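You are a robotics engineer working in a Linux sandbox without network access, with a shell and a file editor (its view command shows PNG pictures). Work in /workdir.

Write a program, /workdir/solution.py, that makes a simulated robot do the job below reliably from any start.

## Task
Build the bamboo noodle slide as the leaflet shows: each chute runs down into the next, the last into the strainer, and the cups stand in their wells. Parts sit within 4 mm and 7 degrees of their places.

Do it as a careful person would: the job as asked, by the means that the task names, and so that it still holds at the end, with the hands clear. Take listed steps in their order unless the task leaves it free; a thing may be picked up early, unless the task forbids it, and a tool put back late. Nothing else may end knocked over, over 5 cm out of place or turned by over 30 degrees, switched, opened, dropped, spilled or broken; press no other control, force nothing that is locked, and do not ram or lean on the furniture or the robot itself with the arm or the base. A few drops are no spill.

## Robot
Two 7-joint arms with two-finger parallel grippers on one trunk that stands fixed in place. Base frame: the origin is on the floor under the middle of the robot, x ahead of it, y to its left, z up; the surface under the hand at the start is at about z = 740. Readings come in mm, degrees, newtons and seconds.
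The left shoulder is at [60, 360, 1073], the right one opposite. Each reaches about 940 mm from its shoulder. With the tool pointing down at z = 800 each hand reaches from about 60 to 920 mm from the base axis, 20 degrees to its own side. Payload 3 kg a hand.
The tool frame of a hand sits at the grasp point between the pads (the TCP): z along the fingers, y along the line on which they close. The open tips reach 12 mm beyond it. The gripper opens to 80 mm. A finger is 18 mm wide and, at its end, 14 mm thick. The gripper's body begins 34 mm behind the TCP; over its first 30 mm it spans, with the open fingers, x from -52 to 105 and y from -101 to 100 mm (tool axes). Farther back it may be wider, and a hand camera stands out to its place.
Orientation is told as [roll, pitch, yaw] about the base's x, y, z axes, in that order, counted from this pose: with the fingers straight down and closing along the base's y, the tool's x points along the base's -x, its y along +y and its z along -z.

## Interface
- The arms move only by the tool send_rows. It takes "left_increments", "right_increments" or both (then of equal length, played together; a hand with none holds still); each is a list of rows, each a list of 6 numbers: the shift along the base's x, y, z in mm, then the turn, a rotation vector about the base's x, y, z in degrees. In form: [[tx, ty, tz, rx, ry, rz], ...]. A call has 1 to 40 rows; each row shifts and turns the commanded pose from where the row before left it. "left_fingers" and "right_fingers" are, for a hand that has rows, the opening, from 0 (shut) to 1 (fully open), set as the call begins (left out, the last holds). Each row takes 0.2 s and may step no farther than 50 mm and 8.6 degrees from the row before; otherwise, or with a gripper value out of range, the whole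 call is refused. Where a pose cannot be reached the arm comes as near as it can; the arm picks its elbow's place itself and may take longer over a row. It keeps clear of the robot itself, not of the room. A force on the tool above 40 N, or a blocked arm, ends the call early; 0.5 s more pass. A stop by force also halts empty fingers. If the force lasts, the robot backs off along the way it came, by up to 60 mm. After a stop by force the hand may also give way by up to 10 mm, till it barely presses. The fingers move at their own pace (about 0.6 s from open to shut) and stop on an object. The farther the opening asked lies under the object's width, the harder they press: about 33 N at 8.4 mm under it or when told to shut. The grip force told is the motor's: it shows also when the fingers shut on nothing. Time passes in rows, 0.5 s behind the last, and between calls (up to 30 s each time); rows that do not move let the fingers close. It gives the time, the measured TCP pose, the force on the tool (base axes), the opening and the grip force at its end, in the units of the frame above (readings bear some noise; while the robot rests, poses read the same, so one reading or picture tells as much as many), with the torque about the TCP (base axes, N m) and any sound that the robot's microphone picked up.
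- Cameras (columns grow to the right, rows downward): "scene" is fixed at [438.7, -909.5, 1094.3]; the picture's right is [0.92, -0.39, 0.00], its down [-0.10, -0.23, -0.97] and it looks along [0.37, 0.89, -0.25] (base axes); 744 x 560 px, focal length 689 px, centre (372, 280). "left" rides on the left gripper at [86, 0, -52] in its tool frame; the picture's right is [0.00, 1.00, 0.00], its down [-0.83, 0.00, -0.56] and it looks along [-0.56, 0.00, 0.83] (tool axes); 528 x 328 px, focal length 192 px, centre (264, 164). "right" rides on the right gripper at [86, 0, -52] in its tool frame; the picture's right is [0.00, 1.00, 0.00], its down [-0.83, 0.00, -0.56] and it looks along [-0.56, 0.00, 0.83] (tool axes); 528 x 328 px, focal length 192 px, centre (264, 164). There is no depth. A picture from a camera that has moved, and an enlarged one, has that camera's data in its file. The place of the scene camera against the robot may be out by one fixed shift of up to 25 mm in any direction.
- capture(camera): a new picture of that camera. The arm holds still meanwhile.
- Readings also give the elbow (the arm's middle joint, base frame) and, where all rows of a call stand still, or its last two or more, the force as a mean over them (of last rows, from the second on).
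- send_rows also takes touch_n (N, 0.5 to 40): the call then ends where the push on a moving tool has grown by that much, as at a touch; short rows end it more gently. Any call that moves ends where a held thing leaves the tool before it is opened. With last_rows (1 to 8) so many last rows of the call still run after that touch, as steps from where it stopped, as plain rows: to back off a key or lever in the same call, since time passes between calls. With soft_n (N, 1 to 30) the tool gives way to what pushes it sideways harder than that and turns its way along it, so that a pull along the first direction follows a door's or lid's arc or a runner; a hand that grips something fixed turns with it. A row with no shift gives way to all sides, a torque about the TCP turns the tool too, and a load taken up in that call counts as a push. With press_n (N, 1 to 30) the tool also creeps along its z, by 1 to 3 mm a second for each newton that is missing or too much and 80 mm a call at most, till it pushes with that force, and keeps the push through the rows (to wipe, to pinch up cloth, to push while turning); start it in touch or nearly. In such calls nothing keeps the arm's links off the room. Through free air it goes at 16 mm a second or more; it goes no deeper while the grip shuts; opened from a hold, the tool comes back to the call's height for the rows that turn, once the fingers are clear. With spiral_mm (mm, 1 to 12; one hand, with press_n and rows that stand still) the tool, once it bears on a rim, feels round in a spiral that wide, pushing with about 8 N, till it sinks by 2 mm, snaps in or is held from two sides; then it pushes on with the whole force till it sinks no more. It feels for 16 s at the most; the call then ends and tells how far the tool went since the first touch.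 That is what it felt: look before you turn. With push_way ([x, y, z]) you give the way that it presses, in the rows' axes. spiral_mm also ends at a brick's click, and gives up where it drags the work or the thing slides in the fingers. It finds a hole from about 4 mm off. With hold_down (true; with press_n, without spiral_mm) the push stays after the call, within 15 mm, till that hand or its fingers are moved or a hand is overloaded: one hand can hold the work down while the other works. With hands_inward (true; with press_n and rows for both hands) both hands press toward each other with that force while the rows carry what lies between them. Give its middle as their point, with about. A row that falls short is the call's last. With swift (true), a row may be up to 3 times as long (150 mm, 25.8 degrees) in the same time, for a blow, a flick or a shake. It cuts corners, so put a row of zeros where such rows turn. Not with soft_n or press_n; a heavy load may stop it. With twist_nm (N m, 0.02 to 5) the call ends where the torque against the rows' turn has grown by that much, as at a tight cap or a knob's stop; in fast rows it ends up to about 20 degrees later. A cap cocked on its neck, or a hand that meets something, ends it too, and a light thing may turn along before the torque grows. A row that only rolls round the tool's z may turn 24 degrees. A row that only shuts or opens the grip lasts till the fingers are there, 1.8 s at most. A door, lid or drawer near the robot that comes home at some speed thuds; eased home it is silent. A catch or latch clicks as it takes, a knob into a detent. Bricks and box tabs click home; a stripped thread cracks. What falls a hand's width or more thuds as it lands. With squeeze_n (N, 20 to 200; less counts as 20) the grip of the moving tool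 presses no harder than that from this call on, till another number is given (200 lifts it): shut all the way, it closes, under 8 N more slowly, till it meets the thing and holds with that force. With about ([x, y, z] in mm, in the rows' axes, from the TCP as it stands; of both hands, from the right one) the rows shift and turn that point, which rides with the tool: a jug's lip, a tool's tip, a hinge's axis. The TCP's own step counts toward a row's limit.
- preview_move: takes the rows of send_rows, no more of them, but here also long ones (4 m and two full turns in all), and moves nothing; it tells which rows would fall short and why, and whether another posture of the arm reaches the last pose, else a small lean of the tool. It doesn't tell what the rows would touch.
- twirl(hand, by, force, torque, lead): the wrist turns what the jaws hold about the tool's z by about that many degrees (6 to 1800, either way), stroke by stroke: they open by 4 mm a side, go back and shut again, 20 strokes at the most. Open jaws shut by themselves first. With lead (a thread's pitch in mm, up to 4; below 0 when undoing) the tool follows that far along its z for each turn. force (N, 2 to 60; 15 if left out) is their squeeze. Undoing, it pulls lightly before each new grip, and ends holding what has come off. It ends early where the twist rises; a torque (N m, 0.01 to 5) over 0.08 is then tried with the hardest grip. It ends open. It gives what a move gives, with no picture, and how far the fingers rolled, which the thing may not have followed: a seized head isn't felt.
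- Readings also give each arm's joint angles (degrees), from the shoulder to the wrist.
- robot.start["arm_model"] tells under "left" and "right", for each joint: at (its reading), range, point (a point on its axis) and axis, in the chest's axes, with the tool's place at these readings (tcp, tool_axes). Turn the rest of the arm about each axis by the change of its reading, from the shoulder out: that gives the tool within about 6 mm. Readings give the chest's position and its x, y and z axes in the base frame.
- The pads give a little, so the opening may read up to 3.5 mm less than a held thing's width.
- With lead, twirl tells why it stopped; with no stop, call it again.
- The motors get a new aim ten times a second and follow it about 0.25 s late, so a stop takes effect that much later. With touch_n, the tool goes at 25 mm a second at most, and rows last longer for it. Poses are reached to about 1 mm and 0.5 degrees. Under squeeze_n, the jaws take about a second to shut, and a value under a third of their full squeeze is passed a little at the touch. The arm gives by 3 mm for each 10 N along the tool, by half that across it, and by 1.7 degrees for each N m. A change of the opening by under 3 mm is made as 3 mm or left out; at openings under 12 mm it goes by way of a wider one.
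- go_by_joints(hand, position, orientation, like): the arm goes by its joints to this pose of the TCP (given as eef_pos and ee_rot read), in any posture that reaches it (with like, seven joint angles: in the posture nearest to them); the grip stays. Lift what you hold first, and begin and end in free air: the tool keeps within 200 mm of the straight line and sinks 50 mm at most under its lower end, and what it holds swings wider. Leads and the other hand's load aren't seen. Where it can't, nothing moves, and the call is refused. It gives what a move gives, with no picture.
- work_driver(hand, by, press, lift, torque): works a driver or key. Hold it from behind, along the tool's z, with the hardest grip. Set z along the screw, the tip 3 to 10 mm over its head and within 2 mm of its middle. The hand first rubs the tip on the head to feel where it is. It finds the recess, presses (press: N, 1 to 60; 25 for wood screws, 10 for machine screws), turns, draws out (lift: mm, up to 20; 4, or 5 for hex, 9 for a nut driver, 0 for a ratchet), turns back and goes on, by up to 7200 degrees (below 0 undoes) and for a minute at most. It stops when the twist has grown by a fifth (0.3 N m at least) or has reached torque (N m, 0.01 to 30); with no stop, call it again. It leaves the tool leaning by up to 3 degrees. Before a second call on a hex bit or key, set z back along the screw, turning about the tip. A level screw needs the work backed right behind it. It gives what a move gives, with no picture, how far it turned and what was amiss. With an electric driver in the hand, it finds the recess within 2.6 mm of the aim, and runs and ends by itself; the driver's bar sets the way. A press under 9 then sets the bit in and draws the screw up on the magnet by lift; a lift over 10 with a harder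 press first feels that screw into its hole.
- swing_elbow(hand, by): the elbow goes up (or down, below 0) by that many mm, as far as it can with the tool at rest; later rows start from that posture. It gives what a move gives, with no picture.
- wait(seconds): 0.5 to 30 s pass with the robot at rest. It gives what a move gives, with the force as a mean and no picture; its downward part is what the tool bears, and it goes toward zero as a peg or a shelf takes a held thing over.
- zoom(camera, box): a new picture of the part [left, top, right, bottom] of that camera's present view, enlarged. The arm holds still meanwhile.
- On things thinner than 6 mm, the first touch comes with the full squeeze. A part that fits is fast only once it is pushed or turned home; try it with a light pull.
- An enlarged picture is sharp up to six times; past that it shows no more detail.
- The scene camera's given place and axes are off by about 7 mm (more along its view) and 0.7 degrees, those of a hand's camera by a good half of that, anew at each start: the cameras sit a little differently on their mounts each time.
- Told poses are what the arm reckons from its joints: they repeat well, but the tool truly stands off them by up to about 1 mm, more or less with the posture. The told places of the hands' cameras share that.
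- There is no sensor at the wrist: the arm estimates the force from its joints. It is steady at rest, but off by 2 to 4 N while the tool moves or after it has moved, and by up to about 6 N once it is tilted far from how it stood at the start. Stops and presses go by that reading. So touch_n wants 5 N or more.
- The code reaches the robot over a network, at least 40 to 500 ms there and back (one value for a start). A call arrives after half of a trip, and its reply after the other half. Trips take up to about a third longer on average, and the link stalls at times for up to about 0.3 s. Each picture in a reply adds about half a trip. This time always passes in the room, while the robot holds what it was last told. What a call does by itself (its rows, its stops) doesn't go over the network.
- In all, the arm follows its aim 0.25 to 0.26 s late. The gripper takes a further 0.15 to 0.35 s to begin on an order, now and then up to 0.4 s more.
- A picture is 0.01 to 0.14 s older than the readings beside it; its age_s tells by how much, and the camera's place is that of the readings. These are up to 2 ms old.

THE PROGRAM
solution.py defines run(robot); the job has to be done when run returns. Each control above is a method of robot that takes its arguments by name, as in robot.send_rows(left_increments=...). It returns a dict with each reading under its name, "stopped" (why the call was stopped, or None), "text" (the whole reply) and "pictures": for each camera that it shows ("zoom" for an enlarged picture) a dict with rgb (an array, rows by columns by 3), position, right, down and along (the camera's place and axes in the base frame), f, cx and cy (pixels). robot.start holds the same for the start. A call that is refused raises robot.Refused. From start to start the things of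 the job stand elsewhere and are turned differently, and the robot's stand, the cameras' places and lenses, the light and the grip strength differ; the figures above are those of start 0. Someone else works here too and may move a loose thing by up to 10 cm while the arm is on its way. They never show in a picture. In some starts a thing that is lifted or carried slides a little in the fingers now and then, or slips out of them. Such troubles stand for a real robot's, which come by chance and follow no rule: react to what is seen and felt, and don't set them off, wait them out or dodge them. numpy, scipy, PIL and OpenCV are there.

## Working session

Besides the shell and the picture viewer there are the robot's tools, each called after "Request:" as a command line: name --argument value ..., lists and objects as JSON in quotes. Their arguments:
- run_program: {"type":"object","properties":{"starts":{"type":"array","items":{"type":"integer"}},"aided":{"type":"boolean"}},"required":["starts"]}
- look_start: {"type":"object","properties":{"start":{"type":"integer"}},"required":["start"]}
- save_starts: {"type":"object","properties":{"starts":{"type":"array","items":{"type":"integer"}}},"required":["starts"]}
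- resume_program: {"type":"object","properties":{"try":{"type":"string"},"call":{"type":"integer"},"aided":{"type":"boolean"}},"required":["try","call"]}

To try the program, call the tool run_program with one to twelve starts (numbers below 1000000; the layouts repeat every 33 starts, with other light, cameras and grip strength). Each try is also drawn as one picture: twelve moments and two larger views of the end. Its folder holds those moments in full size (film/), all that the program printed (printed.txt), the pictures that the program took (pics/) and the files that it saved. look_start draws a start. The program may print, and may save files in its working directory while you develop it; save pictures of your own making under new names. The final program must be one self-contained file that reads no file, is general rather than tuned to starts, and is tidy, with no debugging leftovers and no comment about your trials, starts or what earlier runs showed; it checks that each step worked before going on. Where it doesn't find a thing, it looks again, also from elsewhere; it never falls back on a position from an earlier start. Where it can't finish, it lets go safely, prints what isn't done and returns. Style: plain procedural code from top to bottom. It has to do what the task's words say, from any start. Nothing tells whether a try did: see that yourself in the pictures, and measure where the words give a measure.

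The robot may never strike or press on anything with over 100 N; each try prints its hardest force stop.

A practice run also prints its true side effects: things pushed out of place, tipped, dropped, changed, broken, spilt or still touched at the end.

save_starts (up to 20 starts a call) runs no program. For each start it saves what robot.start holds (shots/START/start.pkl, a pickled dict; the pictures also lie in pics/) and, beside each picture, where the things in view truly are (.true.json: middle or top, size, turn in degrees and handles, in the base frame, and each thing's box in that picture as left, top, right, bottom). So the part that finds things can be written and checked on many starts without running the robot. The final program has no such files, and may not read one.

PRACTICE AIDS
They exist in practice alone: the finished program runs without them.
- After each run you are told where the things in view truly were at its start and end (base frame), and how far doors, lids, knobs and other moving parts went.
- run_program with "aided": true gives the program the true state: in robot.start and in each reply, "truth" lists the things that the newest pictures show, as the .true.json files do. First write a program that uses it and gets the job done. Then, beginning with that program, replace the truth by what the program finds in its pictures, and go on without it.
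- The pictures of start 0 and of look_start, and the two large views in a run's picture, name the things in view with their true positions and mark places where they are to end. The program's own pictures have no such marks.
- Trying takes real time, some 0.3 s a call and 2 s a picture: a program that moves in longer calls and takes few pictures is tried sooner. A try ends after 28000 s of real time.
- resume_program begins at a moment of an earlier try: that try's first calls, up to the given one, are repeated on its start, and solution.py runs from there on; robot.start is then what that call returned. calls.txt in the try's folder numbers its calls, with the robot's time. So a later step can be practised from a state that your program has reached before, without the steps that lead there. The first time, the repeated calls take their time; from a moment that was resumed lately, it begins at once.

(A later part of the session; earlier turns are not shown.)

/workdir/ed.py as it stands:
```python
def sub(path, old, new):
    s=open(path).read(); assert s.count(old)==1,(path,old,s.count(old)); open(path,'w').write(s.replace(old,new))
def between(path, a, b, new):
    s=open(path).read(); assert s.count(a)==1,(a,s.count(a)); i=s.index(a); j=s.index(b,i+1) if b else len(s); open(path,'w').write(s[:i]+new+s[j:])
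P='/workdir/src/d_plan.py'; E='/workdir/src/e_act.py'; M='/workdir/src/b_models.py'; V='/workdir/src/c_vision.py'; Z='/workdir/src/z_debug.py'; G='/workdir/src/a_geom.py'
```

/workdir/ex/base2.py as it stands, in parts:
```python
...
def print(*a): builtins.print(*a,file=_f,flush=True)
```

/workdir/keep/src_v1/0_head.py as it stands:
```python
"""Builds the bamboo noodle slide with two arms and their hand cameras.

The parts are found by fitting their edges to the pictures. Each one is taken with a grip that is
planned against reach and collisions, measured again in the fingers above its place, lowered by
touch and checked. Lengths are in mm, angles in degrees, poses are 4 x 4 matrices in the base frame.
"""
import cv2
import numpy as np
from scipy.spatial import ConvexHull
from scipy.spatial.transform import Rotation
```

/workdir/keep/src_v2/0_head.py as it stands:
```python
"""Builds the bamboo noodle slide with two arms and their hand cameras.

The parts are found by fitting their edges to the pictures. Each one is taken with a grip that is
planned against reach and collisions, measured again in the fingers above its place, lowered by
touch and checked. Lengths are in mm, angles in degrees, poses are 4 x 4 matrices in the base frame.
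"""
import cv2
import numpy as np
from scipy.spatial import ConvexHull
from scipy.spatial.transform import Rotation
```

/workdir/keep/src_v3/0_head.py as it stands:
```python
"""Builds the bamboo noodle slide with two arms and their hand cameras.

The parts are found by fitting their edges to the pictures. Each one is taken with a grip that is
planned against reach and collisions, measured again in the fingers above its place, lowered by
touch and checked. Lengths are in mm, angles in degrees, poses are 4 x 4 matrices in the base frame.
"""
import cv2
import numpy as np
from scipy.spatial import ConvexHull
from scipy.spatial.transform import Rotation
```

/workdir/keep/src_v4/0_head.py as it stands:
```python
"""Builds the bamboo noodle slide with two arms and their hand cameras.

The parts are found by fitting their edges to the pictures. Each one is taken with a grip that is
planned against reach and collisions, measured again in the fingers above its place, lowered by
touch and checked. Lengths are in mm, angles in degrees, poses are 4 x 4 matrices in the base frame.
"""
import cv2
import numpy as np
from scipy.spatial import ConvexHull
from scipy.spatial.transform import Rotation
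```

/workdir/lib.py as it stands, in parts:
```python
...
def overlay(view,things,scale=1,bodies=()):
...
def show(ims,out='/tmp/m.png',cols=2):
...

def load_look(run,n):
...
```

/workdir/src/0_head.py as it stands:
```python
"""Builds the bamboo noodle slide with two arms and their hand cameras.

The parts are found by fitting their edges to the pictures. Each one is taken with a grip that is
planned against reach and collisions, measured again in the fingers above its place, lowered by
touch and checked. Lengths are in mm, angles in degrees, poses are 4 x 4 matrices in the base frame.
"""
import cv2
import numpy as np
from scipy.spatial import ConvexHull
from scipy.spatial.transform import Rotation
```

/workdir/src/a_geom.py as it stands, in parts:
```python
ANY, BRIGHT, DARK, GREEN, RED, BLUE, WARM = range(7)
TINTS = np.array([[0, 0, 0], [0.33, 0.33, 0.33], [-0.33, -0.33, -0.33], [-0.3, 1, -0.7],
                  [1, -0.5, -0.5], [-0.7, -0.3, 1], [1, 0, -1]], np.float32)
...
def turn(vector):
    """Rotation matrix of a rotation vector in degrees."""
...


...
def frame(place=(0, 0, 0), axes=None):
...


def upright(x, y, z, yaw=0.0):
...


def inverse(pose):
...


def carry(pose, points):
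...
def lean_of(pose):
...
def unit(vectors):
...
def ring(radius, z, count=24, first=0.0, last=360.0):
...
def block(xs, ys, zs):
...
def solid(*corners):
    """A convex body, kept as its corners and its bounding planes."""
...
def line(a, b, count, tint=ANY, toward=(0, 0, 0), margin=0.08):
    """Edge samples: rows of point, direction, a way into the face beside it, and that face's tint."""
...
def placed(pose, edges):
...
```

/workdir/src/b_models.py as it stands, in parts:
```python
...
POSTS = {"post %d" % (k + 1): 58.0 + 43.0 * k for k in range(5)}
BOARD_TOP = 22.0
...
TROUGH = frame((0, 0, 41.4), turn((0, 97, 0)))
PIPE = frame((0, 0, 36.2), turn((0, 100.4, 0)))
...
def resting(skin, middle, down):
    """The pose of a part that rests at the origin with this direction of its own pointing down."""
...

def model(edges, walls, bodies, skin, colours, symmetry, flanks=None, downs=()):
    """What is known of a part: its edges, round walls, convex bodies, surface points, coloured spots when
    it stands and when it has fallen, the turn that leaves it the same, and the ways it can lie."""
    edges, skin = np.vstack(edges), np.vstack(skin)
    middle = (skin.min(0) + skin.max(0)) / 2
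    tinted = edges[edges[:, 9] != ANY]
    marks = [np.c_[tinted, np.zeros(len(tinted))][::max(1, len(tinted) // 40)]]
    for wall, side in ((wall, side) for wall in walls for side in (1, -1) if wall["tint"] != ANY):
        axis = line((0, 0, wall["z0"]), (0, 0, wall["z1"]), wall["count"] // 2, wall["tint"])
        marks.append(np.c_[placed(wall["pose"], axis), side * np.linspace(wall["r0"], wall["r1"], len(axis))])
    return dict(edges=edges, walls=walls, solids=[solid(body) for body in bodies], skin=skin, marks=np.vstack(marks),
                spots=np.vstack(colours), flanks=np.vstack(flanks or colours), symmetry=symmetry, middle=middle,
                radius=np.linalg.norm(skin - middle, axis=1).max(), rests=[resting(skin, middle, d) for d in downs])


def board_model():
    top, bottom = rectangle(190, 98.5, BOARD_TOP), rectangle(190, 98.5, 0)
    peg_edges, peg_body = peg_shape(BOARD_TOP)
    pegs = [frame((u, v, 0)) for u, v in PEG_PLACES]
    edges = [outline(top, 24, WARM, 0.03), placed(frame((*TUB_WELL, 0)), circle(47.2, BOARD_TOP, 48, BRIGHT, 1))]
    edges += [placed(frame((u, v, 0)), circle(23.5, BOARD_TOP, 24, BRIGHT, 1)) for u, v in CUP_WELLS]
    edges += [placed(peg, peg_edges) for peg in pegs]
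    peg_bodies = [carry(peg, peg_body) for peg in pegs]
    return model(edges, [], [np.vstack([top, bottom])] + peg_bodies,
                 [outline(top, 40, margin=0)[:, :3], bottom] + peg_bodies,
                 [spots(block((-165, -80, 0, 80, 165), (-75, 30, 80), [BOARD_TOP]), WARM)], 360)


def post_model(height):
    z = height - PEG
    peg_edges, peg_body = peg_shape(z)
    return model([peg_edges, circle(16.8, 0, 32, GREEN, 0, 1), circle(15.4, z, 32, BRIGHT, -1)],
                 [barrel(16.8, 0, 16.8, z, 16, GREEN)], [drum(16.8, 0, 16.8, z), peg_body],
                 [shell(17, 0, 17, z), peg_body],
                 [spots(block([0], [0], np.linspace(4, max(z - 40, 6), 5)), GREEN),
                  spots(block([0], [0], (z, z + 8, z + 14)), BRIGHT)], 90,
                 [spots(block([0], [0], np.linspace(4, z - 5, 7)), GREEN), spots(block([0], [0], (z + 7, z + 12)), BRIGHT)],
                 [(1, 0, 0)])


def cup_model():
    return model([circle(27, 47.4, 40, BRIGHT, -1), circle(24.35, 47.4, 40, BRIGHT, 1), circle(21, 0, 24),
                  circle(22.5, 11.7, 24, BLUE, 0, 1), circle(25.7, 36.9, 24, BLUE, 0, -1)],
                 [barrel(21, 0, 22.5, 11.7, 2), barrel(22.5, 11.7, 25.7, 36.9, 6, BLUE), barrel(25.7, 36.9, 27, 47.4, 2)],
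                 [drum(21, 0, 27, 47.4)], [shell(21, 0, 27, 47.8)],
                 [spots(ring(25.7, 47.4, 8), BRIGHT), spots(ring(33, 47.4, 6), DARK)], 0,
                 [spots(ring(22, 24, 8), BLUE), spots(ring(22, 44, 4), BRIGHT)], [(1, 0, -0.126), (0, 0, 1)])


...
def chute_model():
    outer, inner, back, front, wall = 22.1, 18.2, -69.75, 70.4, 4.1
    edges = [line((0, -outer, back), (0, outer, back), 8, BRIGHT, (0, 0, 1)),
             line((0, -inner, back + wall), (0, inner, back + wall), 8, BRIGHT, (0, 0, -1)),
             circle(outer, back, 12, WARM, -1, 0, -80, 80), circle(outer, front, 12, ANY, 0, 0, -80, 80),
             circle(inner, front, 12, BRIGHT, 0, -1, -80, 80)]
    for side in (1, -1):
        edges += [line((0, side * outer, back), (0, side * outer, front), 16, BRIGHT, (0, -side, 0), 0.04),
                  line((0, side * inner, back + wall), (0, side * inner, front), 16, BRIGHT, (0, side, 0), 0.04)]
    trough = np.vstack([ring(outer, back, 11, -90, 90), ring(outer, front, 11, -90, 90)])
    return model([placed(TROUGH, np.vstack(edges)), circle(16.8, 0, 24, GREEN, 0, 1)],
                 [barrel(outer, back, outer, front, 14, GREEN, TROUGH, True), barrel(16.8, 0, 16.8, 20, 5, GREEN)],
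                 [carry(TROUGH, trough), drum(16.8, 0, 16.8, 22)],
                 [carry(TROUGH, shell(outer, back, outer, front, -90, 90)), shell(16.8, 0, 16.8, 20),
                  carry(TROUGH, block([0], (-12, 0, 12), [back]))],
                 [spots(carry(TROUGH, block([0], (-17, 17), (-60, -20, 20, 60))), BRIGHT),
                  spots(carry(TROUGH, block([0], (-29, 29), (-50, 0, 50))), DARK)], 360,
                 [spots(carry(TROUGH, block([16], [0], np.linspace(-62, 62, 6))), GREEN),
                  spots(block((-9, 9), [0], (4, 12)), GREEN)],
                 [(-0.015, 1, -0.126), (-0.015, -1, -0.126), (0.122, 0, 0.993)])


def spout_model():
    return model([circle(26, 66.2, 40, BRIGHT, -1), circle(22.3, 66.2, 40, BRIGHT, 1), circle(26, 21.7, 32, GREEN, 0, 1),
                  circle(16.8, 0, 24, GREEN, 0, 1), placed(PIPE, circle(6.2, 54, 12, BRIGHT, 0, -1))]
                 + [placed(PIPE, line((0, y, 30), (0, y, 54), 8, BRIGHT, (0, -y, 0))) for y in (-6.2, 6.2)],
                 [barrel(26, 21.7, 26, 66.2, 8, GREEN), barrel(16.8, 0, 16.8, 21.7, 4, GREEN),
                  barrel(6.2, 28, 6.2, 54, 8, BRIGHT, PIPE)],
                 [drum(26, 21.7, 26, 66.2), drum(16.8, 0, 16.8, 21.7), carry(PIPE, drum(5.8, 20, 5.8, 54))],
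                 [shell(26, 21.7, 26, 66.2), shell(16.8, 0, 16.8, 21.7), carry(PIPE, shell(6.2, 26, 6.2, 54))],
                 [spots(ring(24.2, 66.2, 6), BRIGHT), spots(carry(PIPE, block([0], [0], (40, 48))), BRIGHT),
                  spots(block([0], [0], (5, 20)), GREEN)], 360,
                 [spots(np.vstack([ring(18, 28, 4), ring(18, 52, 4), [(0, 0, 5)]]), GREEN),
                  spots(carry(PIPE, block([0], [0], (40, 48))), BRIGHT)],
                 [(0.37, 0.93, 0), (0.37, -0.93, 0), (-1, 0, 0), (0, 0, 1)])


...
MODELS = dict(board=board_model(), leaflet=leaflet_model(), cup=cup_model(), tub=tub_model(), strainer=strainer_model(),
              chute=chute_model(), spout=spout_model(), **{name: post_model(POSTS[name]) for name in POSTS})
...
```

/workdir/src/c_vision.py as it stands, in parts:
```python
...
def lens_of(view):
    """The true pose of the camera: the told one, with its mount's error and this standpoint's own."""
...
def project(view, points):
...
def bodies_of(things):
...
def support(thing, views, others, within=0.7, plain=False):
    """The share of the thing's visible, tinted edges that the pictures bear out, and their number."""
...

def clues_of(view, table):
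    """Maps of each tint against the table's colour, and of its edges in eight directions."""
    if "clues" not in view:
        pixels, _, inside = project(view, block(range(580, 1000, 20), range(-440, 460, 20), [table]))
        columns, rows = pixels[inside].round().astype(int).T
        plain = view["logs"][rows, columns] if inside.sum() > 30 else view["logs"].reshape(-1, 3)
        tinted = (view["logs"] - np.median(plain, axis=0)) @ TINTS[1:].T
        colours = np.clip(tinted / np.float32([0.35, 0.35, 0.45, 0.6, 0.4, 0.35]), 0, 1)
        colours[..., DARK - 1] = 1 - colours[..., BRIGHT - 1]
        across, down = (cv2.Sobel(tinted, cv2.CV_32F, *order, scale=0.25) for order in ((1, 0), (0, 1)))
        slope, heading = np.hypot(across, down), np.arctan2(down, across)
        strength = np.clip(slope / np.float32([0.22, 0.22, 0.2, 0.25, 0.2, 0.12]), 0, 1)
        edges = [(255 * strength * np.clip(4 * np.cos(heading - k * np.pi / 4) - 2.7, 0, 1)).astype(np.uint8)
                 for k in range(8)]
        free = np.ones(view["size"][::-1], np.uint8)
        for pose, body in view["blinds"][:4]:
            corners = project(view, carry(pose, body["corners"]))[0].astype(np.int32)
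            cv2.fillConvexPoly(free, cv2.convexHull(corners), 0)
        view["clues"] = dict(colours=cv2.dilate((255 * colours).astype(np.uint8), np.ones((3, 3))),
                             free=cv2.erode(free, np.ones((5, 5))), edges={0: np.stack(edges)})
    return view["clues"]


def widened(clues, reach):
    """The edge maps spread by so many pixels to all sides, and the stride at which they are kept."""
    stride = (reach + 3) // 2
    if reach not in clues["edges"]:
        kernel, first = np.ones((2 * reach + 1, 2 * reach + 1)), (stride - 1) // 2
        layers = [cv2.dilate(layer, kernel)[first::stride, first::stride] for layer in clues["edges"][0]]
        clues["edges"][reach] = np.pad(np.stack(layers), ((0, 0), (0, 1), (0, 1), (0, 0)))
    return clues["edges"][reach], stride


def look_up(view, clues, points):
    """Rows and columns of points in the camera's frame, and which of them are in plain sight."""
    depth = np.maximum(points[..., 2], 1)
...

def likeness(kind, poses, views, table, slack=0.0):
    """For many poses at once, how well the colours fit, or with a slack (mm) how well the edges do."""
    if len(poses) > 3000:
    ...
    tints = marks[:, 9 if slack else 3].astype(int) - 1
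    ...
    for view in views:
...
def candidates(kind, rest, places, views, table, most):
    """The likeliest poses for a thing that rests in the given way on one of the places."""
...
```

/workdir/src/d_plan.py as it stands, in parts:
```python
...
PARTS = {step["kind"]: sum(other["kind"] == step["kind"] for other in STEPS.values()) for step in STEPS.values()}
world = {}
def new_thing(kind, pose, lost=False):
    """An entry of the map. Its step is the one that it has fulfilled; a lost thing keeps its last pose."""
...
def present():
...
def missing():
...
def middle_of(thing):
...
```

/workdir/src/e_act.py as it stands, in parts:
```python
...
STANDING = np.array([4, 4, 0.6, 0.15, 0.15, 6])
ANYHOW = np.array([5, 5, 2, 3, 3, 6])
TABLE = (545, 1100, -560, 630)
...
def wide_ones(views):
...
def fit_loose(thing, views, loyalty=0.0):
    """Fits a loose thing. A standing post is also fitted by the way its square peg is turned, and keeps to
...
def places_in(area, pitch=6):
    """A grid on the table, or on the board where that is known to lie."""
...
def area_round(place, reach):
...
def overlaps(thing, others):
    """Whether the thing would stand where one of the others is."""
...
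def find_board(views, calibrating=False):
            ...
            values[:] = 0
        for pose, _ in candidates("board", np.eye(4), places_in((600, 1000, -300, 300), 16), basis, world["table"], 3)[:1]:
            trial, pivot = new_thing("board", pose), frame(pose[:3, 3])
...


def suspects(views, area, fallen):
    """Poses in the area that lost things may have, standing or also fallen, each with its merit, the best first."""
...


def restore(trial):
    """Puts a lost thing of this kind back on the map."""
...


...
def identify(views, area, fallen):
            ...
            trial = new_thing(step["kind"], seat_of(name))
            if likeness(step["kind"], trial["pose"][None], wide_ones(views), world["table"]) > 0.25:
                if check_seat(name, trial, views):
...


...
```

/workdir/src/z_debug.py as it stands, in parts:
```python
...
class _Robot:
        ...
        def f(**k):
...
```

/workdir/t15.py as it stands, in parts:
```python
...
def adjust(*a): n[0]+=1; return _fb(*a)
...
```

View /tmp/m.png

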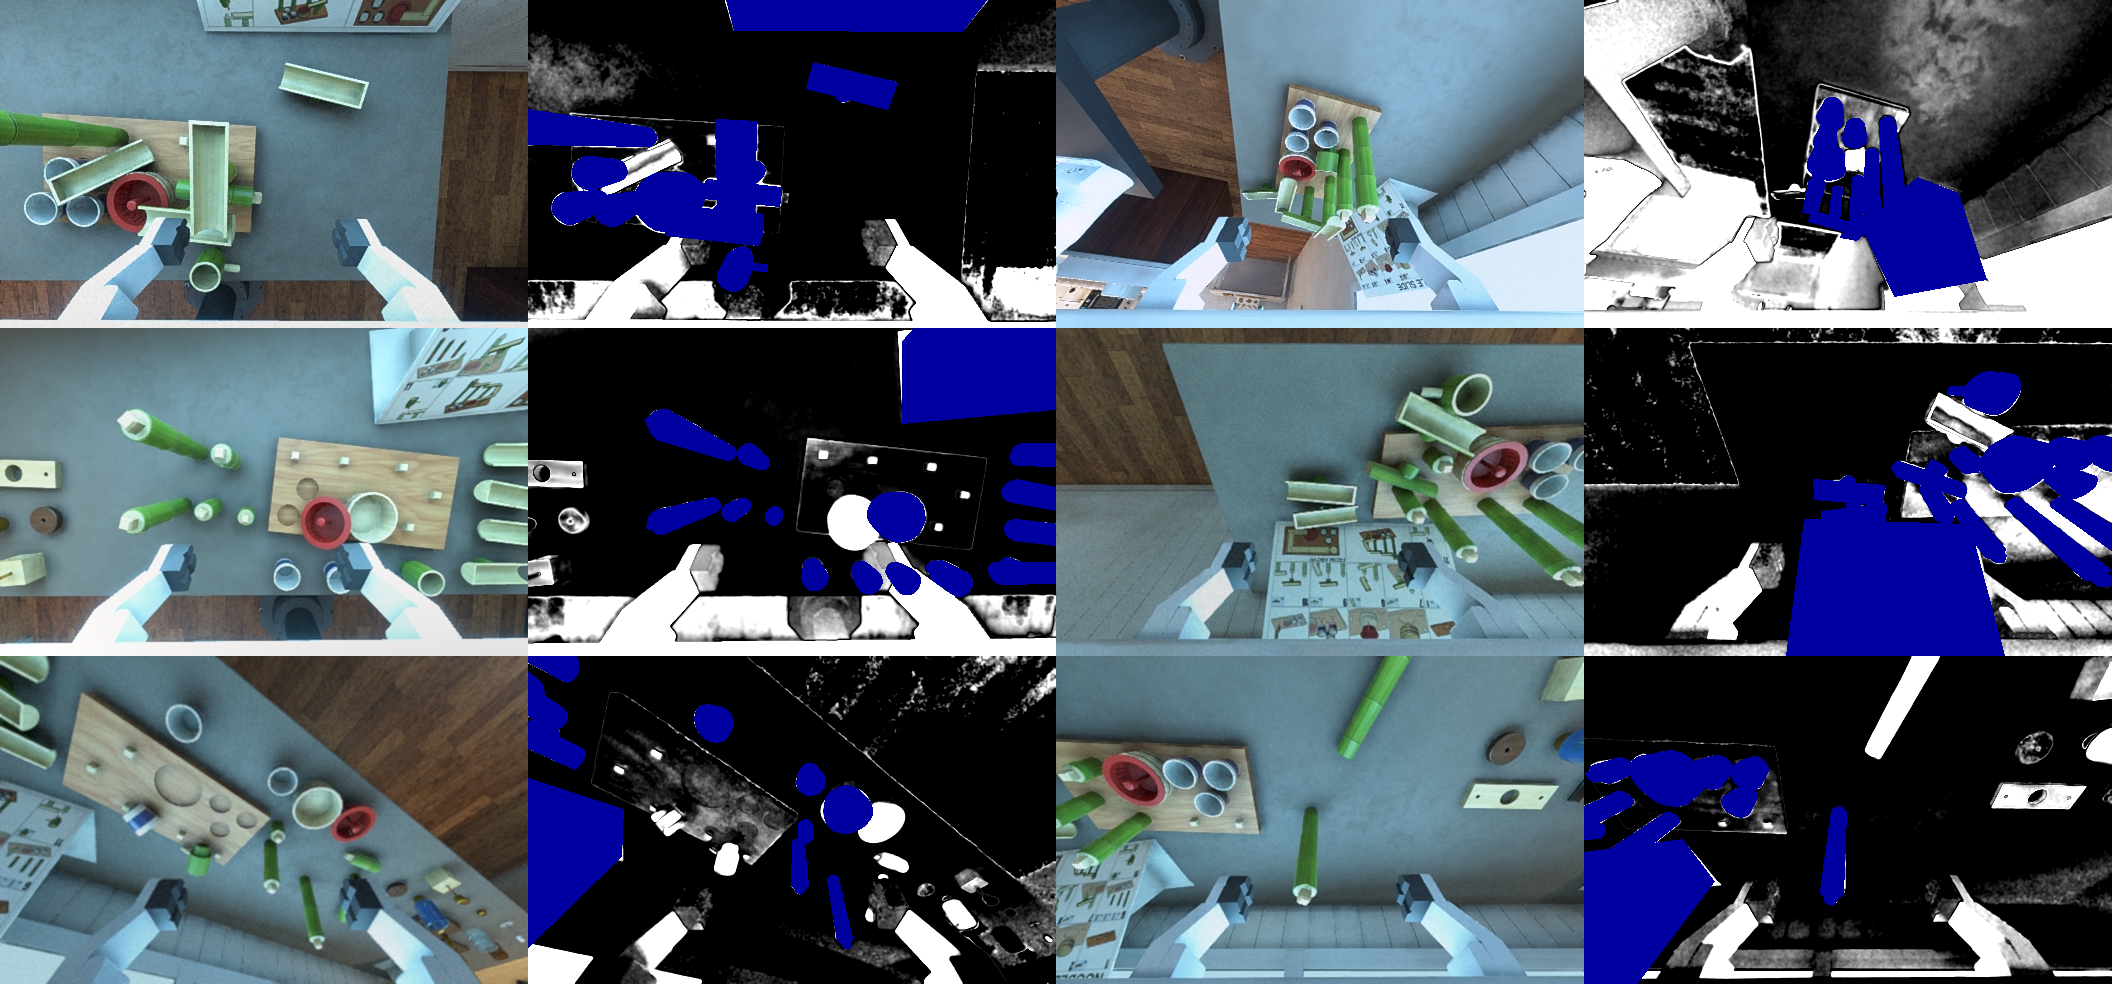

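```bash
cd /workdir; cat > /tmp/e1.py <<'EOF'
from ed import *
sub('/workdir/src/0_head.py','ANY, BRIGHT, DARK, GREEN, RED, BLUE, WARM = range(7)','ANY, BRIGHT, DARK, GREEN, RED, BLUE, WARM, STRANGE = range(8)')
# models
between(M,'def model(edges','def board_model','''def model(edges, walls, bodies, skin, colours, symmetry, downs=()):
    """What is known of a part: its edges, round walls, convex bodies, surface points, coloured spots when
    it stands, the turn that leaves it the same, and the ways it can lie."""
    edges, skin = np.vstack(edges), np.vstack(skin)
    middle = (skin.min(0) + skin.max(0)) / 2
    tinted = edges[edges[:, 9] != ANY]
    marks = [np.c_[tinted, np.zeros(len(tinted))][::max(1, len(tinted) // 40)]]
    for wall, side in ((wall, side) for wall in walls for side in (1, -1) if wall["tint"] != ANY):
        axis = line((0, 0, wall["z0"]), (0, 0, wall["z1"]), wall["count"] // 2, wall["tint"])
        marks.append(np.c_[placed(wall["pose"], axis), side * np.linspace(wall["r0"], wall["r1"], len(axis))])
    spread = [skin[0]]
    while len(spread) < 24:
        spread.append(skin[np.linalg.norm(skin[:, None] - spread, axis=2).min(1).argmax()])
    return dict(edges=edges, walls=walls, solids=[solid(body) for body in bodies], skin=skin, marks=np.vstack(marks),
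                spots=np.vstack(colours), bulk=spots(spread + 3 * unit(middle - spread), STRANGE), symmetry=symmetry,
                middle=middle, radius=np.linalg.norm(skin - middle, axis=1).max(),
                rests=[resting(skin, middle, down) for down in downs])


''')
sub(M,'''BRIGHT)], 90,
                 [spots(block([0], [0], np.linspace(4, z - 5, 7)), GREEN), spots(block([0], [0], (z + 7, z + 12)), BRIGHT)],
                 [(1, 0, 0)])''','BRIGHT)], 90, [(1, 0, 0)])')
sub(M,'''DARK)], 0,
                 [spots(ring(22, 24, 8), BLUE), spots(ring(22, 44, 4), BRIGHT)], [(1, 0, -0.126), (0, 0, 1)])''','''DARK)], 0,
                 [(1, 0, -0.126), (0, 0, 1)])''')
sub(M,'''                 [spots(carry(TROUGH, block([16], [0], np.linspace(-62, 62, 6))), GREEN),
                  spots(block((-9, 9), [0], (4, 12)), GREEN)],
''','')
sub(M,'''                 [spots(np.vstack([ring(18, 28, 4), ring(18, 52, 4), [(0, 0, 5)]]), GREEN),
                  spots(carry(PIPE, block([0], [0], (40, 48))), BRIGHT)],
''','')
between(V,'def clues_of(view, table):','def widened(','''def clues_of(view, table):
    """Maps of each tint against the table's colour, of what is neither table nor wood, and of the tints' edges
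    in eight directions."""
    if "clues" not in view:
        pixels, _, inside = project(view, block(range(580, 1000, 20), range(-440, 460, 20), [table]))
        columns, rows = pixels[inside].round().astype(int).T
        plain = view["logs"][rows, columns] if inside.sum() > 30 else view["logs"].reshape(-1, 3)
        logs = view["logs"] - np.median(plain, axis=0)
        tinted, reddish, yellowish = logs @ TINTS[1:].T, logs[..., 0] - logs[..., 1], logs[..., 1] - logs[..., 2]
        colours = np.clip(tinted / np.float32([0.35, 0.35, 0.45, 0.6, 0.4, 0.35]), 0, 1)
        colours[..., DARK - 1] = 1 - colours[..., BRIGHT - 1]
        wooden = np.clip((reddish - 0.14) / 0.08, 0, 1) * np.clip((yellowish - reddish / 4) / 0.06, 0, 1)
        strange = np.max([logs.mean(2) / 0.17, np.abs(yellowish) / 0.12, np.abs(reddish) / 0.15], axis=0)
        strange = cv2.medianBlur(np.clip(strange - 1, 0, 1) * (1 - wooden), 3)
        across, down = (cv2.Sobel(tinted, cv2.CV_32F, *order, scale=0.25) for order in ((1, 0), (0, 1)))
        slope, heading = np.hypot(across, down), np.arctan2(down, across)
        strength = np.clip(slope / np.float32([0.22, 0.22, 0.2, 0.25, 0.2, 0.12]), 0, 1)
        edges = [(255 * strength * np.clip(4 * np.cos(heading - k * np.pi / 4) - 2.7, 0, 1)).astype(np.uint8)
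                 for k in range(8)]
        view["clues"] = dict(colours=cv2.dilate((255 * np.dstack([colours, strange])).astype(np.uint8), np.ones((3, 3))),
                             free=uncovered(view, []), edges={0: np.stack(edges)})
    return view["clues"]


def uncovered(view, bodies):
    """A map of where the picture shows neither the hands nor these bodies."""
    free = np.ones(view["size"][::-1], np.uint8)
    for pose, body in view["blinds"] + bodies:
        corners, depth, _ = project(view, carry(pose, body["corners"]))
        if (depth > 10).sum() > 2:
            cv2.fillConvexPoly(free, cv2.convexHull(corners[depth > 10].round().astype(np.int32)), 0)
    return cv2.erode(free, np.ones((5, 5)))


''')
between(V,'def likeness(',None,'''def likeness(marks, poses, views, table, slack=0.0):
    """For many poses at once, how well coloured spots fit, or with a slack (mm) how well edge marks do."""
    if len(poses) > 3000:
        return np.concatenate([likeness(marks, part, views, table, slack) for part in np.array_split(poses, 2)])
    marks, tints = marks.astype(np.float32), marks[:, 9 if slack else 3].astype(int) - 1
    total, count = np.zeros(len(poses)), np.zeros(len(poses))
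    for view in views:
        clues = clues_of(view, table)
        local = (inverse(lens_of(view)) @ poses).astype(np.float32)
        axes = local[:, :3, :3].transpose(0, 2, 1)
        points = marks[:, :3] @ axes + local[:, None, :3, 3]
        if slack:
            sheet = np.cross(points, marks[:, 3:6] @ axes)
            sheet /= np.linalg.norm(sheet, axis=2, keepdims=True) + 1e-6
            points += sheet * marks[:, 10:]
            sheet *= np.sign((sheet * (marks[:, 6:9] @ axes)).sum(2, keepdims=True) - marks[:, 10:])
        rows, columns, seen = look_up(view, clues, points)
        if not seen.any():
            continue
        if slack:
            maps, stride = widened(clues, int(min(slack * view["f"] / np.median(points[..., 2][seen]) + 0.3, 12)))
            heading = np.round(np.arctan2(sheet[..., 1], sheet[..., 0]) * 4 / np.pi).astype(int) % 8
            values = maps[heading, rows // stride, columns // stride, tints]
        else:
            values = clues["colours"][rows, columns, tints]
        total += (values * seen).sum(1) / 255
        count += seen.sum(1)
    return total / (count + 0.4 * len(marks))


def merits(kind, poses, views, table, slack, fallen):
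    """How well the edges and the colours of a kind of thing fit at each of these poses."""
    shape = MODELS[kind]
    colours = likeness(shape["bulk" if fallen else "spots"], poses, views, table)
    return likeness(shape["marks"], poses, views, table, slack) + (0.6 if fallen else 0.3) * colours


def polish(kind, pose, pivot, leeway, views, table, slacks, tries=200, fallen=False):
    """Random search round a pose, moved in the pivot's frame, narrowing as it goes."""
    chance = np.random.default_rng(0)
    for k, slack in enumerate(slacks):
        steps = chance.normal(size=(tries, 6)) * leeway * 0.6 ** k
        steps[0] = 0
        motions = np.tile(np.eye(4), (tries, 1, 1))
        motions[:, :3, :3], motions[:, :3, 3] = Rotation.from_rotvec(np.radians(steps[:, 3:])).as_matrix(), steps[:, :3]
        poses = pivot @ motions @ inverse(pivot) @ pose
        scores = merits(kind, poses, views, table, slack, fallen)
        pose = poses[scores.argmax()]
    return pose, scores.max()


def peaks(kind, poses, scores, apart, most):
    """The best of the poses that are not much like a better one, each with a frame at its middle."""
    middles, found = poses[:, :3, :3] @ MODELS[kind]["middle"] + poses[:, :3, 3], []
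    ways = poses[:, :3, 2:3] if MODELS[kind]["symmetry"] < 360 else poses[:, :3, :3]
    while len(found) < most and scores.max(initial=0) > 0.3:
        best = scores.argmax()
        found.append((poses[best], frame(middles[best])))
        same_way = (ways * ways[best]).sum(1).min(1) > 0.85
        scores[(np.linalg.norm(middles - middles[best], axis=1) < apart) & same_way] = 0
    return found


def standing_guesses(kind, places, views, table, most):
    """The likeliest poses for a thing that stands on one of the places, each with its merit."""
    large, round_ = MODELS[kind]["radius"] > 150, MODELS[kind]["symmetry"] < 360
    poses = []
    for yaw in [0] if round_ else range(-60, 61, 6) if kind == "leaflet" else range(0, 360, 6 if large else 12):
        turned = np.tile(upright(0, 0, 0, yaw), (len(places), 1, 1))
        turned[:, :3, 3] = places
        scores = likeness(MODELS[kind]["spots"], turned, views, table)
        order = np.argsort(-scores)[:3000 if round_ or kind == "leaflet" else 600]
        poses.append(turned[order[(scores[order] > 0.35) | large]])
    poses, slack = np.concatenate(poses), 10.0 if large else 3.6
    leeway = np.array([slack, slack, 0, 0, 0, 0 if round_ else 3 if large else 6])
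    found = [polish(kind, pose, pivot, leeway, views, table, (slack, 0.7 * slack, 1.5, 1))
             for pose, pivot in peaks(kind, poses, merits(kind, poses, views, table, slack, False), 7 * slack, most)]
    return sorted(found, key=lambda entry: -entry[1])


def fallen_guesses(kind, places, views, table, count=120000):
    """The likeliest poses for a part that lies or leans in any way on the table, the board or other parts,
    with some point of it at one of the places."""
    shape, chance = MODELS[kind], np.random.default_rng(0)
    lying = [turn((0, 0, yaw)) @ rest[:3, :3] for rest in [np.eye(4)] + shape["rests"] for yaw in range(0, 360, 2)]
    axes = np.vstack([Rotation.from_quat(chance.normal(size=(5000, 4))).as_matrix(), lying, lying])
    picks = chance.integers(len(axes), size=count)
    poses = np.tile(np.eye(4), (count, 1, 1))
    poses[:, :3, :3] = axes[picks]
    poses[:, :3, 3] = chance.choice(places, count) - (axes[picks] @ chance.choice(shape["skin"], count)[..., None])[..., 0]
    height = poses[:, 2, 3] + (axes[:, 2] @ shape["skin"].T).min(1)[picks] - table
    poses[:, 2, 3] += np.select([height < 11, height < 35], [-height, BOARD_TOP - height])
    poses = poses[np.argsort(-likeness(shape["bulk"], poses, views, table))[:9000]]
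    leeway = np.array([7, 7, 5, 9, 9, 9]) * np.minimum(1, [1] * 3 + [75 / shape["radius"]] * 3)
    found = [polish(kind, pose, pivot, leeway, views, table, (6, 4, 3, 2, 1.5), 400, True)
             for pose, pivot in peaks(kind, poses, merits(kind, poses, views, table, 7, True), 20, 24)]
    return sorted(found, key=lambda entry: -entry[1])[:12]
''')
sub(E,'candidates("board", np.eye(4), places_in(','standing_guesses("board", places_in(')
between(E,'def suspects(','def restore(','''def strange_places(views, area):
    """Points over the area where the pictures agree that there is something which is not on the map."""
    places = np.vstack([places_in(area, 9) + (0, 0, height) for height in (12, 30, 48, 70)])
    poses = np.tile(np.eye(4), (len(places), 1, 1))
    poses[:, :3, 3] = places
    scores = likeness(spots(block((-4, 4), (-4, 4), [0]), STRANGE), poses, views, world["table"])
    return places[scores > max(0.55, scores.max(initial=0) - 0.15)]


def suspects(views, area, fallen):
    """Poses in the area that lost things may have, standing or also fallen, each with its merit, the best first."""
    wides, table, found = wide_ones(views), world["table"], []
    for view in wides:
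        clues_of(view, table)["free"] = uncovered(view, bodies_of(present())[1:])
    strange = strange_places(wides, area) if fallen else []
    for kind in sorted({thing["kind"] for thing in missing()} - {"board"}):
        places = places_in(area, 6 if kind in PARTS else 16)
        standing = standing_guesses(kind, places, wides, table, 2 * PARTS.get(kind, 1) + 4)
        lying = fallen_guesses(kind, strange, wides, table) if len(strange) and kind in PARTS else []
        for k, (pose, score) in enumerate(standing + lying):
            trial = new_thing(kind, pose)
            if score > 0.4:
                leeway = STANDING * (2, 2, 0.1, 0.1, 0.1, 1) if k < len(standing) else ANYHOW
                adjust([([trial], frame(middle_of(trial)), leeway)], wides, present(), (3, 2, 1.5, 1.5))
                score = merits(kind, trial["pose"][None], wides, table, 1, True)[0] - 0.25 if k >= len(standing) else score
                share, count = support(trial, wides, present(), 1.0 if kind in PARTS else 1.5)
                if not overlaps(trial, present()):
                    found.append((score + share * count / (count + 30) + POSTS.get(kind, 0) / 1500, trial))
    return sorted(found, key=lambda entry: -entry[0])


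''')
sub(E,'likeness(step["kind"], trial["pose"][None]','likeness(MODELS[step["kind"]]["spots"], trial["pose"][None]')
EOF
./py /tmp/e1.py
cat > t16.py <<'EOF'
# fallen cases: wide and close search
from lib import *
C=pickle.load(open('cases.pkl','rb'))
def views_of(run,ns):
    V=[]
    for n in ns: d=load_look(run,n); V+=d['views']
    for t in world['things']: t.setdefault('step',None); t.setdefault('moves',0)
    return V
def tell(c,F,t):
    good=lambda tr: tr['kind']==c['kind'] and np.linalg.norm(middle_of(tr)-c['centre'])<7 and abs(lean_of(tr['pose'])-c['tilt'])<6
    G=[m for m,tr in F if good(tr)]; B=[(m,tr) for m,tr in F if not good(tr) and (tr['kind']==c['kind'] or np.linalg.norm(middle_of(tr)-c['centre'])<40)]
    s='%s good %.2f(%d)'%('OK ' if G and G[0]>max([0]+[m for m,_ in B]) else 'BAD',G[0] if G else 0,len(G))
    if B: s+=' wrong %.2f d%.0f l%.0f'%(B[0][0],np.linalg.norm(middle_of(B[0][1])-c['centre']),lean_of(B[0][1]['pose']))
    return s+' %.0fs'%(time.time()-t)
if __name__=='__main__':
  for i in map(int,sys.argv[1:]):
    c=C[i]; V=views_of(c['run'],c['wide'][:4]); 
    for t in world['things']:
        if t['lost'] and t['kind']!=c['kind']: t['kind']='gone'
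    world['things']=[t for t in world['things'] if t['kind']!='gone']
    if not missing(): print(i,'not lost yet'); continue
    t=time.time(); s='%d %s l%d wide: %s'%(i,c['kind'],c['tilt'],tell(c,suspects(V,TABLE,True),t))
    for ns in c['close'][:1]:
        V=views_of(c['run'],ns); t=time.time(); s+=' | close: '+tell(c,suspects(V,area_round(c['centre'],130),True),t)
    print(s,flush=True)
EOF
(python3 t16.py $(seq 0 18) > /tmp/a.txt 2>&1 & python3 t16.py $(seq 19 37) > /tmp/b.txt 2>&1; wait); cat /tmp/a.txt /tmp/b.txt
```

```text
0 chute l83 wide: OK  good 1.16(2) wrong 0.69 d5 l171 7s | close: OK  good 1.31(2) wrong 0.90 d11 l83 2s
1 spout l90 wide: BAD good 0.00(0) wrong 1.10 d14 l93 9s | close: BAD good 0.00(0) wrong 1.11 d12 l88 3s
2 post 2 l90 wide: OK  good 1.48(1) wrong 0.98 d18 l82 3s | close: OK  good 1.64(1) wrong 1.19 d13 l104 1s
3 chute l83 wide: BAD good 0.00(0) wrong 1.00 d9 l82 7s | close: OK  good 1.28(1) wrong 0.91 d3 l74 2s
4 post 4 l90 wide: OK  good 1.41(1) wrong 1.19 d29 l92 2s | close: OK  good 1.55(1) wrong 1.55 d17 l93 1s
5 chute l83 wide: OK  good 1.14(2) wrong 0.72 d14 l160 7s | close: OK  good 1.11(2) wrong 0.76 d18 l156 3s
6 post 2 l90 wide: OK  good 1.37(1) wrong 0.97 d15 l104 3s | close: OK  good 1.43(1) wrong 1.08 d18 l81 1s
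7 post 3 l90 wide: BAD good 1.21(1) wrong 1.24 d16 l88 3s | close: BAD good 1.52(1) wrong 1.53 d16 l90 1s
8 chute l17 wide: BAD good 0.00(0) wrong 0.59 d576 l156 8s
9 chute l12 wide: BAD good 0.00(0) wrong 0.58 d871 l173 8s | close: BAD good 0.00(0) wrong 1.07 d5 l0 2s
10 spout l34 wide: BAD good 0.00(0) wrong 0.76 d23 l108 9s | close: BAD good 0.00(0) wrong 0.72 d33 l156 5s
11 strainer l42 wide: BAD good 0.00(0) wrong 1.21 d9 l2 0s
12 post 5 l90 wide: BAD good 1.28(1) wrong 1.42 d16 l90 2s | close: BAD good 1.44(1) wrong 1.50 d16 l93 1s
13 post 5 l90 wide: OK  good 1.61(2) wrong 0.86 d56 l91 2s | close: OK  good 1.66(2) wrong 1.63 d17 l90 1s
14 chute l83 wide: OK  good 1.10(1) wrong 0.58 d637 l172 7s | close: OK  good 1.29(2) wrong 0.68 d12 l174 3s
15 chute l29 wide: BAD good 0.00(0) wrong 0.59 d669 l174 7s
16 chute l83 wide: OK  good 1.14(1) wrong 0.83 d6 l74 7s | close: OK  good 1.33(1) wrong 0.87 d18 l81 3s
17 post 3 l90 wide: BAD good 1.16(1) wrong 1.36 d18 l93 2s
18 chute l83 wide: BAD good 0.86(2) wrong 1.11 d326 l81 7s
19 chute l83 wide: OK  good 1.11(2) wrong 0.86 d327 l80 7s
20 cup l83 wide: BAD good 0.00(0) wrong 1.01 d24 l77 2s
21 post 5 l90 wide: OK  good 1.37(1) wrong 0.96 d15 l105 2s
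22 spout l90 wide: OK  good 0.92(1) wrong 0.89 d28 l80 9s
23 post 5 l90 wide: OK  good 1.24(1) wrong 1.16 d14 l87 2s
24 chute l66 wide: BAD good 0.00(0) wrong 1.23 d336 l1 7s
25 spout l54 wide: BAD good 0.00(0) wrong 0.86 d551 l98 8s
26 cup l83 wide: OK  good 1.23(1) wrong 0.98 d1 l99 2s
27 post 2 l90 wide: OK  good 1.27(1) wrong 1.17 d16 l87 2s
28 post 5 l90 wide: OK  good 1.17(1) wrong 1.00 d3 l82 2s
29 spout l67 wide: OK  good 1.09(1) wrong 0.99 d26 l75 9s
30 strainer l9 wide: BAD good 0.00(0) wrong 1.39 d5 l0 1s
31 cup l83 wide: OK  good 1.03(1) wrong 0.82 d6 l97 3s
32 post 2 l90 wide: OK  good 1.21(1) wrong 1.19 d16 l90 3s
33 chute l83 wide: OK  good 1.17(2) wrong 1.08 d194 l85 8s
34 chute l83 wide: BAD good 1.08(2) wrong 1.17 d195 l82 7s
35 post 2 l90 wide: BAD good 1.08(1) wrong 1.18 d481 l90 2s
36 post 5 l90 wide: OK  good 1.20(1) wrong 1.17 d3 l83 2s
37 spout l91 wide: OK  good 1.10(1) wrong 0.85 d28 l82 9sTraceback (most recent call last):
  File "/tmp/e1.py", line 2, in <module>
    sub('/workdir/src/0_head.py','ANY, BRIGHT, DARK, GREEN, RED, BLUE, WARM = range(7)','ANY, BRIGHT, DARK, GREEN, RED, BLUE, WARM, STRANGE = range(8)')
    ~~~^^^^^^^^^^^^^^^^^^^^^^^^^^^^^^^^^^^^^^^^^^^^^^^^^^^^^^^^^^^^^^^^^^^^^^^^^^^^^^^^^^^^^^^^^^^^^^^^^^^^^^^^^^^^^^^^^^^^^^^^^^^^^^^^^^^^^^^^^^^^^^^^^
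  File "/workdir/ed.py", line 2, in sub
    s=open(path).read(); assert s.count(old)==1,(path,old,s.count(old)); open(path,'w').write(s.replace(old,new))
                                ^^^^^^^^^^^^^^^
AssertionError: ('/workdir/src/0_head.py', 'ANY, BRIGHT, DARK, GREEN, RED, BLUE, WARM = range(7)', 0)
```

```bash
cd /workdir; sed -i "s#sub('/workdir/src/0_head.py',#sub(G,#" /tmp/e1.py; ./py /tmp/e1.py && (python3 t16.py $(seq 0 16) > /tmp/a.txt 2>&1 & python3 t16.py $(seq 17 37) > /tmp/b.txt 2>&1; wait); cat /tmp/a.txt /tmp/b.txt
```

```text
0 chute l83 wide: OK  good 1.22(7) wrong 1.04 d3 l91 4s | close: OK  good 1.29(8) wrong 0.86 d12 l85 2s
1 spout l90 wide: OK  good 1.41(3) wrong 1.22 d14 l92 3s | close: OK  good 1.41(2) wrong 1.19 d12 l88 2s
2 post 2 l90 wide: OK  good 1.44(5) wrong 1.24 d6 l80 3s | close: OK  good 1.65(6) wrong 1.39 d16 l93 2s
3 chute l83 wide: BAD good 0.00(0) wrong 0.95 d8 l77 4s | close: OK  good 1.38(4) wrong 1.07 d9 l80 2s
4 post 4 l90 wide: OK  good 1.44(4) wrong 1.13 d10 l81 3s | close: BAD good 1.62(5) wrong 1.65 d17 l93 2s
5 chute l83 wide: BAD good 0.97(2) wrong 1.03 d4 l77 4s | close: OK  good 1.29(4) wrong 0.90 d16 l150 2s
6 post 2 l90 wide: OK  good 1.46(3) wrong 1.05 d16 l74 3s | close: OK  good 1.54(6) wrong 1.26 d17 l87 2s
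7 post 3 l90 wide: BAD good 1.22(10) wrong 1.34 d16 l88 3s | close: BAD good 1.49(2) wrong 1.55 d16 l88 2s
8 chute l17 wide: OK  good 1.05(1) 4s
9 chute l12 wide: BAD good 0.00(0) wrong 0.84 d30 l164 4s | close: OK  good 1.52(3) wrong 1.35 d3 l20 2s
10 spout l34 wide: OK  good 0.88(1) wrong 0.75 d29 l40 3s | close: BAD good 1.11(1) wrong 1.26 d9 l33 4s
11 strainer l42 wide: OK  good 1.58(2) wrong 1.41 d6 l34 1s
12 post 5 l90 wide: BAD good 1.34(4) wrong 1.53 d16 l91 3s | close: OK  good 1.66(5) wrong 1.55 d16 l92 2s
13 post 5 l90 wide: OK  good 1.62(5) wrong 1.34 d10 l83 3s | close: OK  good 1.69(4) wrong 1.66 d17 l89 2s
14 chute l83 wide: OK  good 1.12(4) wrong 0.93 d4 l90 4s | close: OK  good 1.27(5) wrong 0.90 d5 l92 2s
15 chute l29 wide: OK  good 1.37(4) wrong 1.07 d7 l29 4s
16 chute l83 wide: OK  good 1.07(2) wrong 0.84 d7 l80 4s | close: OK  good 1.28(6) wrong 0.85 d5 l74 2s
17 post 3 l90 wide: OK  good 1.36(1) wrong 1.36 d18 l92 3s
18 chute l83 wide: BAD good 0.00(0) wrong 1.08 d326 l80 4s
19 chute l83 wide: OK  good 1.08(2) wrong 0.78 d10 l62 4s
20 cup l83 wide: BAD good 0.00(0) wrong 0.74 d11 l0 2s
21 post 5 l90 wide: OK  good 1.47(1) wrong 1.33 d15 l91 3s
22 spout l90 wide: OK  good 0.94(2) wrong 0.88 d32 l131 3s
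23 post 5 l90 wide: BAD good 1.12(1) wrong 1.18 d14 l90 3s
24 chute l66 wide: BAD good 0.00(0) wrong 1.22 d336 l0 4s
25 spout l54 wide: BAD good 0.00(0) wrong 0.68 d199 l10 3s
26 cup l83 wide: OK  good 1.22(5) wrong 0.92 d3 l98 2s
27 post 2 l90 wide: BAD good 0.00(0) wrong 1.27 d2 l84 3s
28 post 5 l90 wide: OK  good 1.28(2) wrong 1.25 d13 l84 2s
29 spout l67 wide: OK  good 1.10(3) wrong 1.09 d9 l66 3s
30 strainer l9 wide: OK  good 1.68(3) wrong 1.37 d5 l0 2s
31 cup l83 wide: BAD good 0.00(0) wrong 0.67 d447 l41 2s
32 post 2 l90 wide: BAD good 1.17(1) wrong 1.21 d18 l88 3s
33 chute l83 wide: BAD good 1.12(6) wrong 1.17 d194 l84 4s
34 chute l83 wide: OK  good 1.17(4) wrong 1.12 d195 l80 4s
35 post 2 l90 wide: BAD good 0.00(0) wrong 1.13 d480 l86 3s
36 post 5 l90 wide: BAD good 1.31(1) wrong 1.33 d8 l87 3s
37 spout l91 wide: OK  good 1.11(2) wrong 1.10 d14 l85 3s
```

```bash
cd /workdir; cat > /tmp/d4.py <<'EOF'
from t16 import *
ims=[]
for i in map(int,sys.argv[1:]):
    c=C[i]; V=views_of(c['run'],c['close'][0]); world['things']=[t for t in world['things'] if not t['lost'] or t['kind']==c['kind']]
    F=suspects(V,area_round(c['centre'],130),True); Z=[v for v in V if v['f']>1.1*V[0]['f']]
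    keep=[]
    for m,t in F:
        if all(np.linalg.norm(middle_of(t)-middle_of(u))>5 for u in keep) and len(keep)<2:
            keep.append(t); fit_loose(t,V)
            print(i,'%.2f'%m,np.round(middle_of(t)-c['centre']),round(lean_of(t['pose'])),c['tilt'],support(t,V,present()),support(t,V,present(),plain=True),'bulk',likeness(MODELS[t['kind']]['bulk'],t['pose'][None],wide_ones(V),740))
            ims+=[overlay(v,[t]+[u for u in present() if 0]) for v in Z[:3]]
show(ims,cols=3)
EOF
./py /tmp/d4.py 7 10
```

```text
7 1.55 [ 1. 16.  1.] 88 90 (np.float64(0.8514492753623188), 276) (np.float64(0.7405405405405405), 370) bulk [0.87]
7 1.49 [-1.  0. -0.] 90 90 (np.float64(0.7866666666666666), 375) (np.float64(0.7357001972386588), 507) bulk [0.87]
10 1.26 [-7.  4.  4.] 34 34 (np.float64(0.7182410423452769), 614) (np.float64(0.7017045454545454), 704) bulk [0.78]
10 1.25 [16.  2.  2.] 34 34 (np.float64(0.7653061224489796), 588) (np.float64(0.7522935779816514), 654) bulk [0.8]
```

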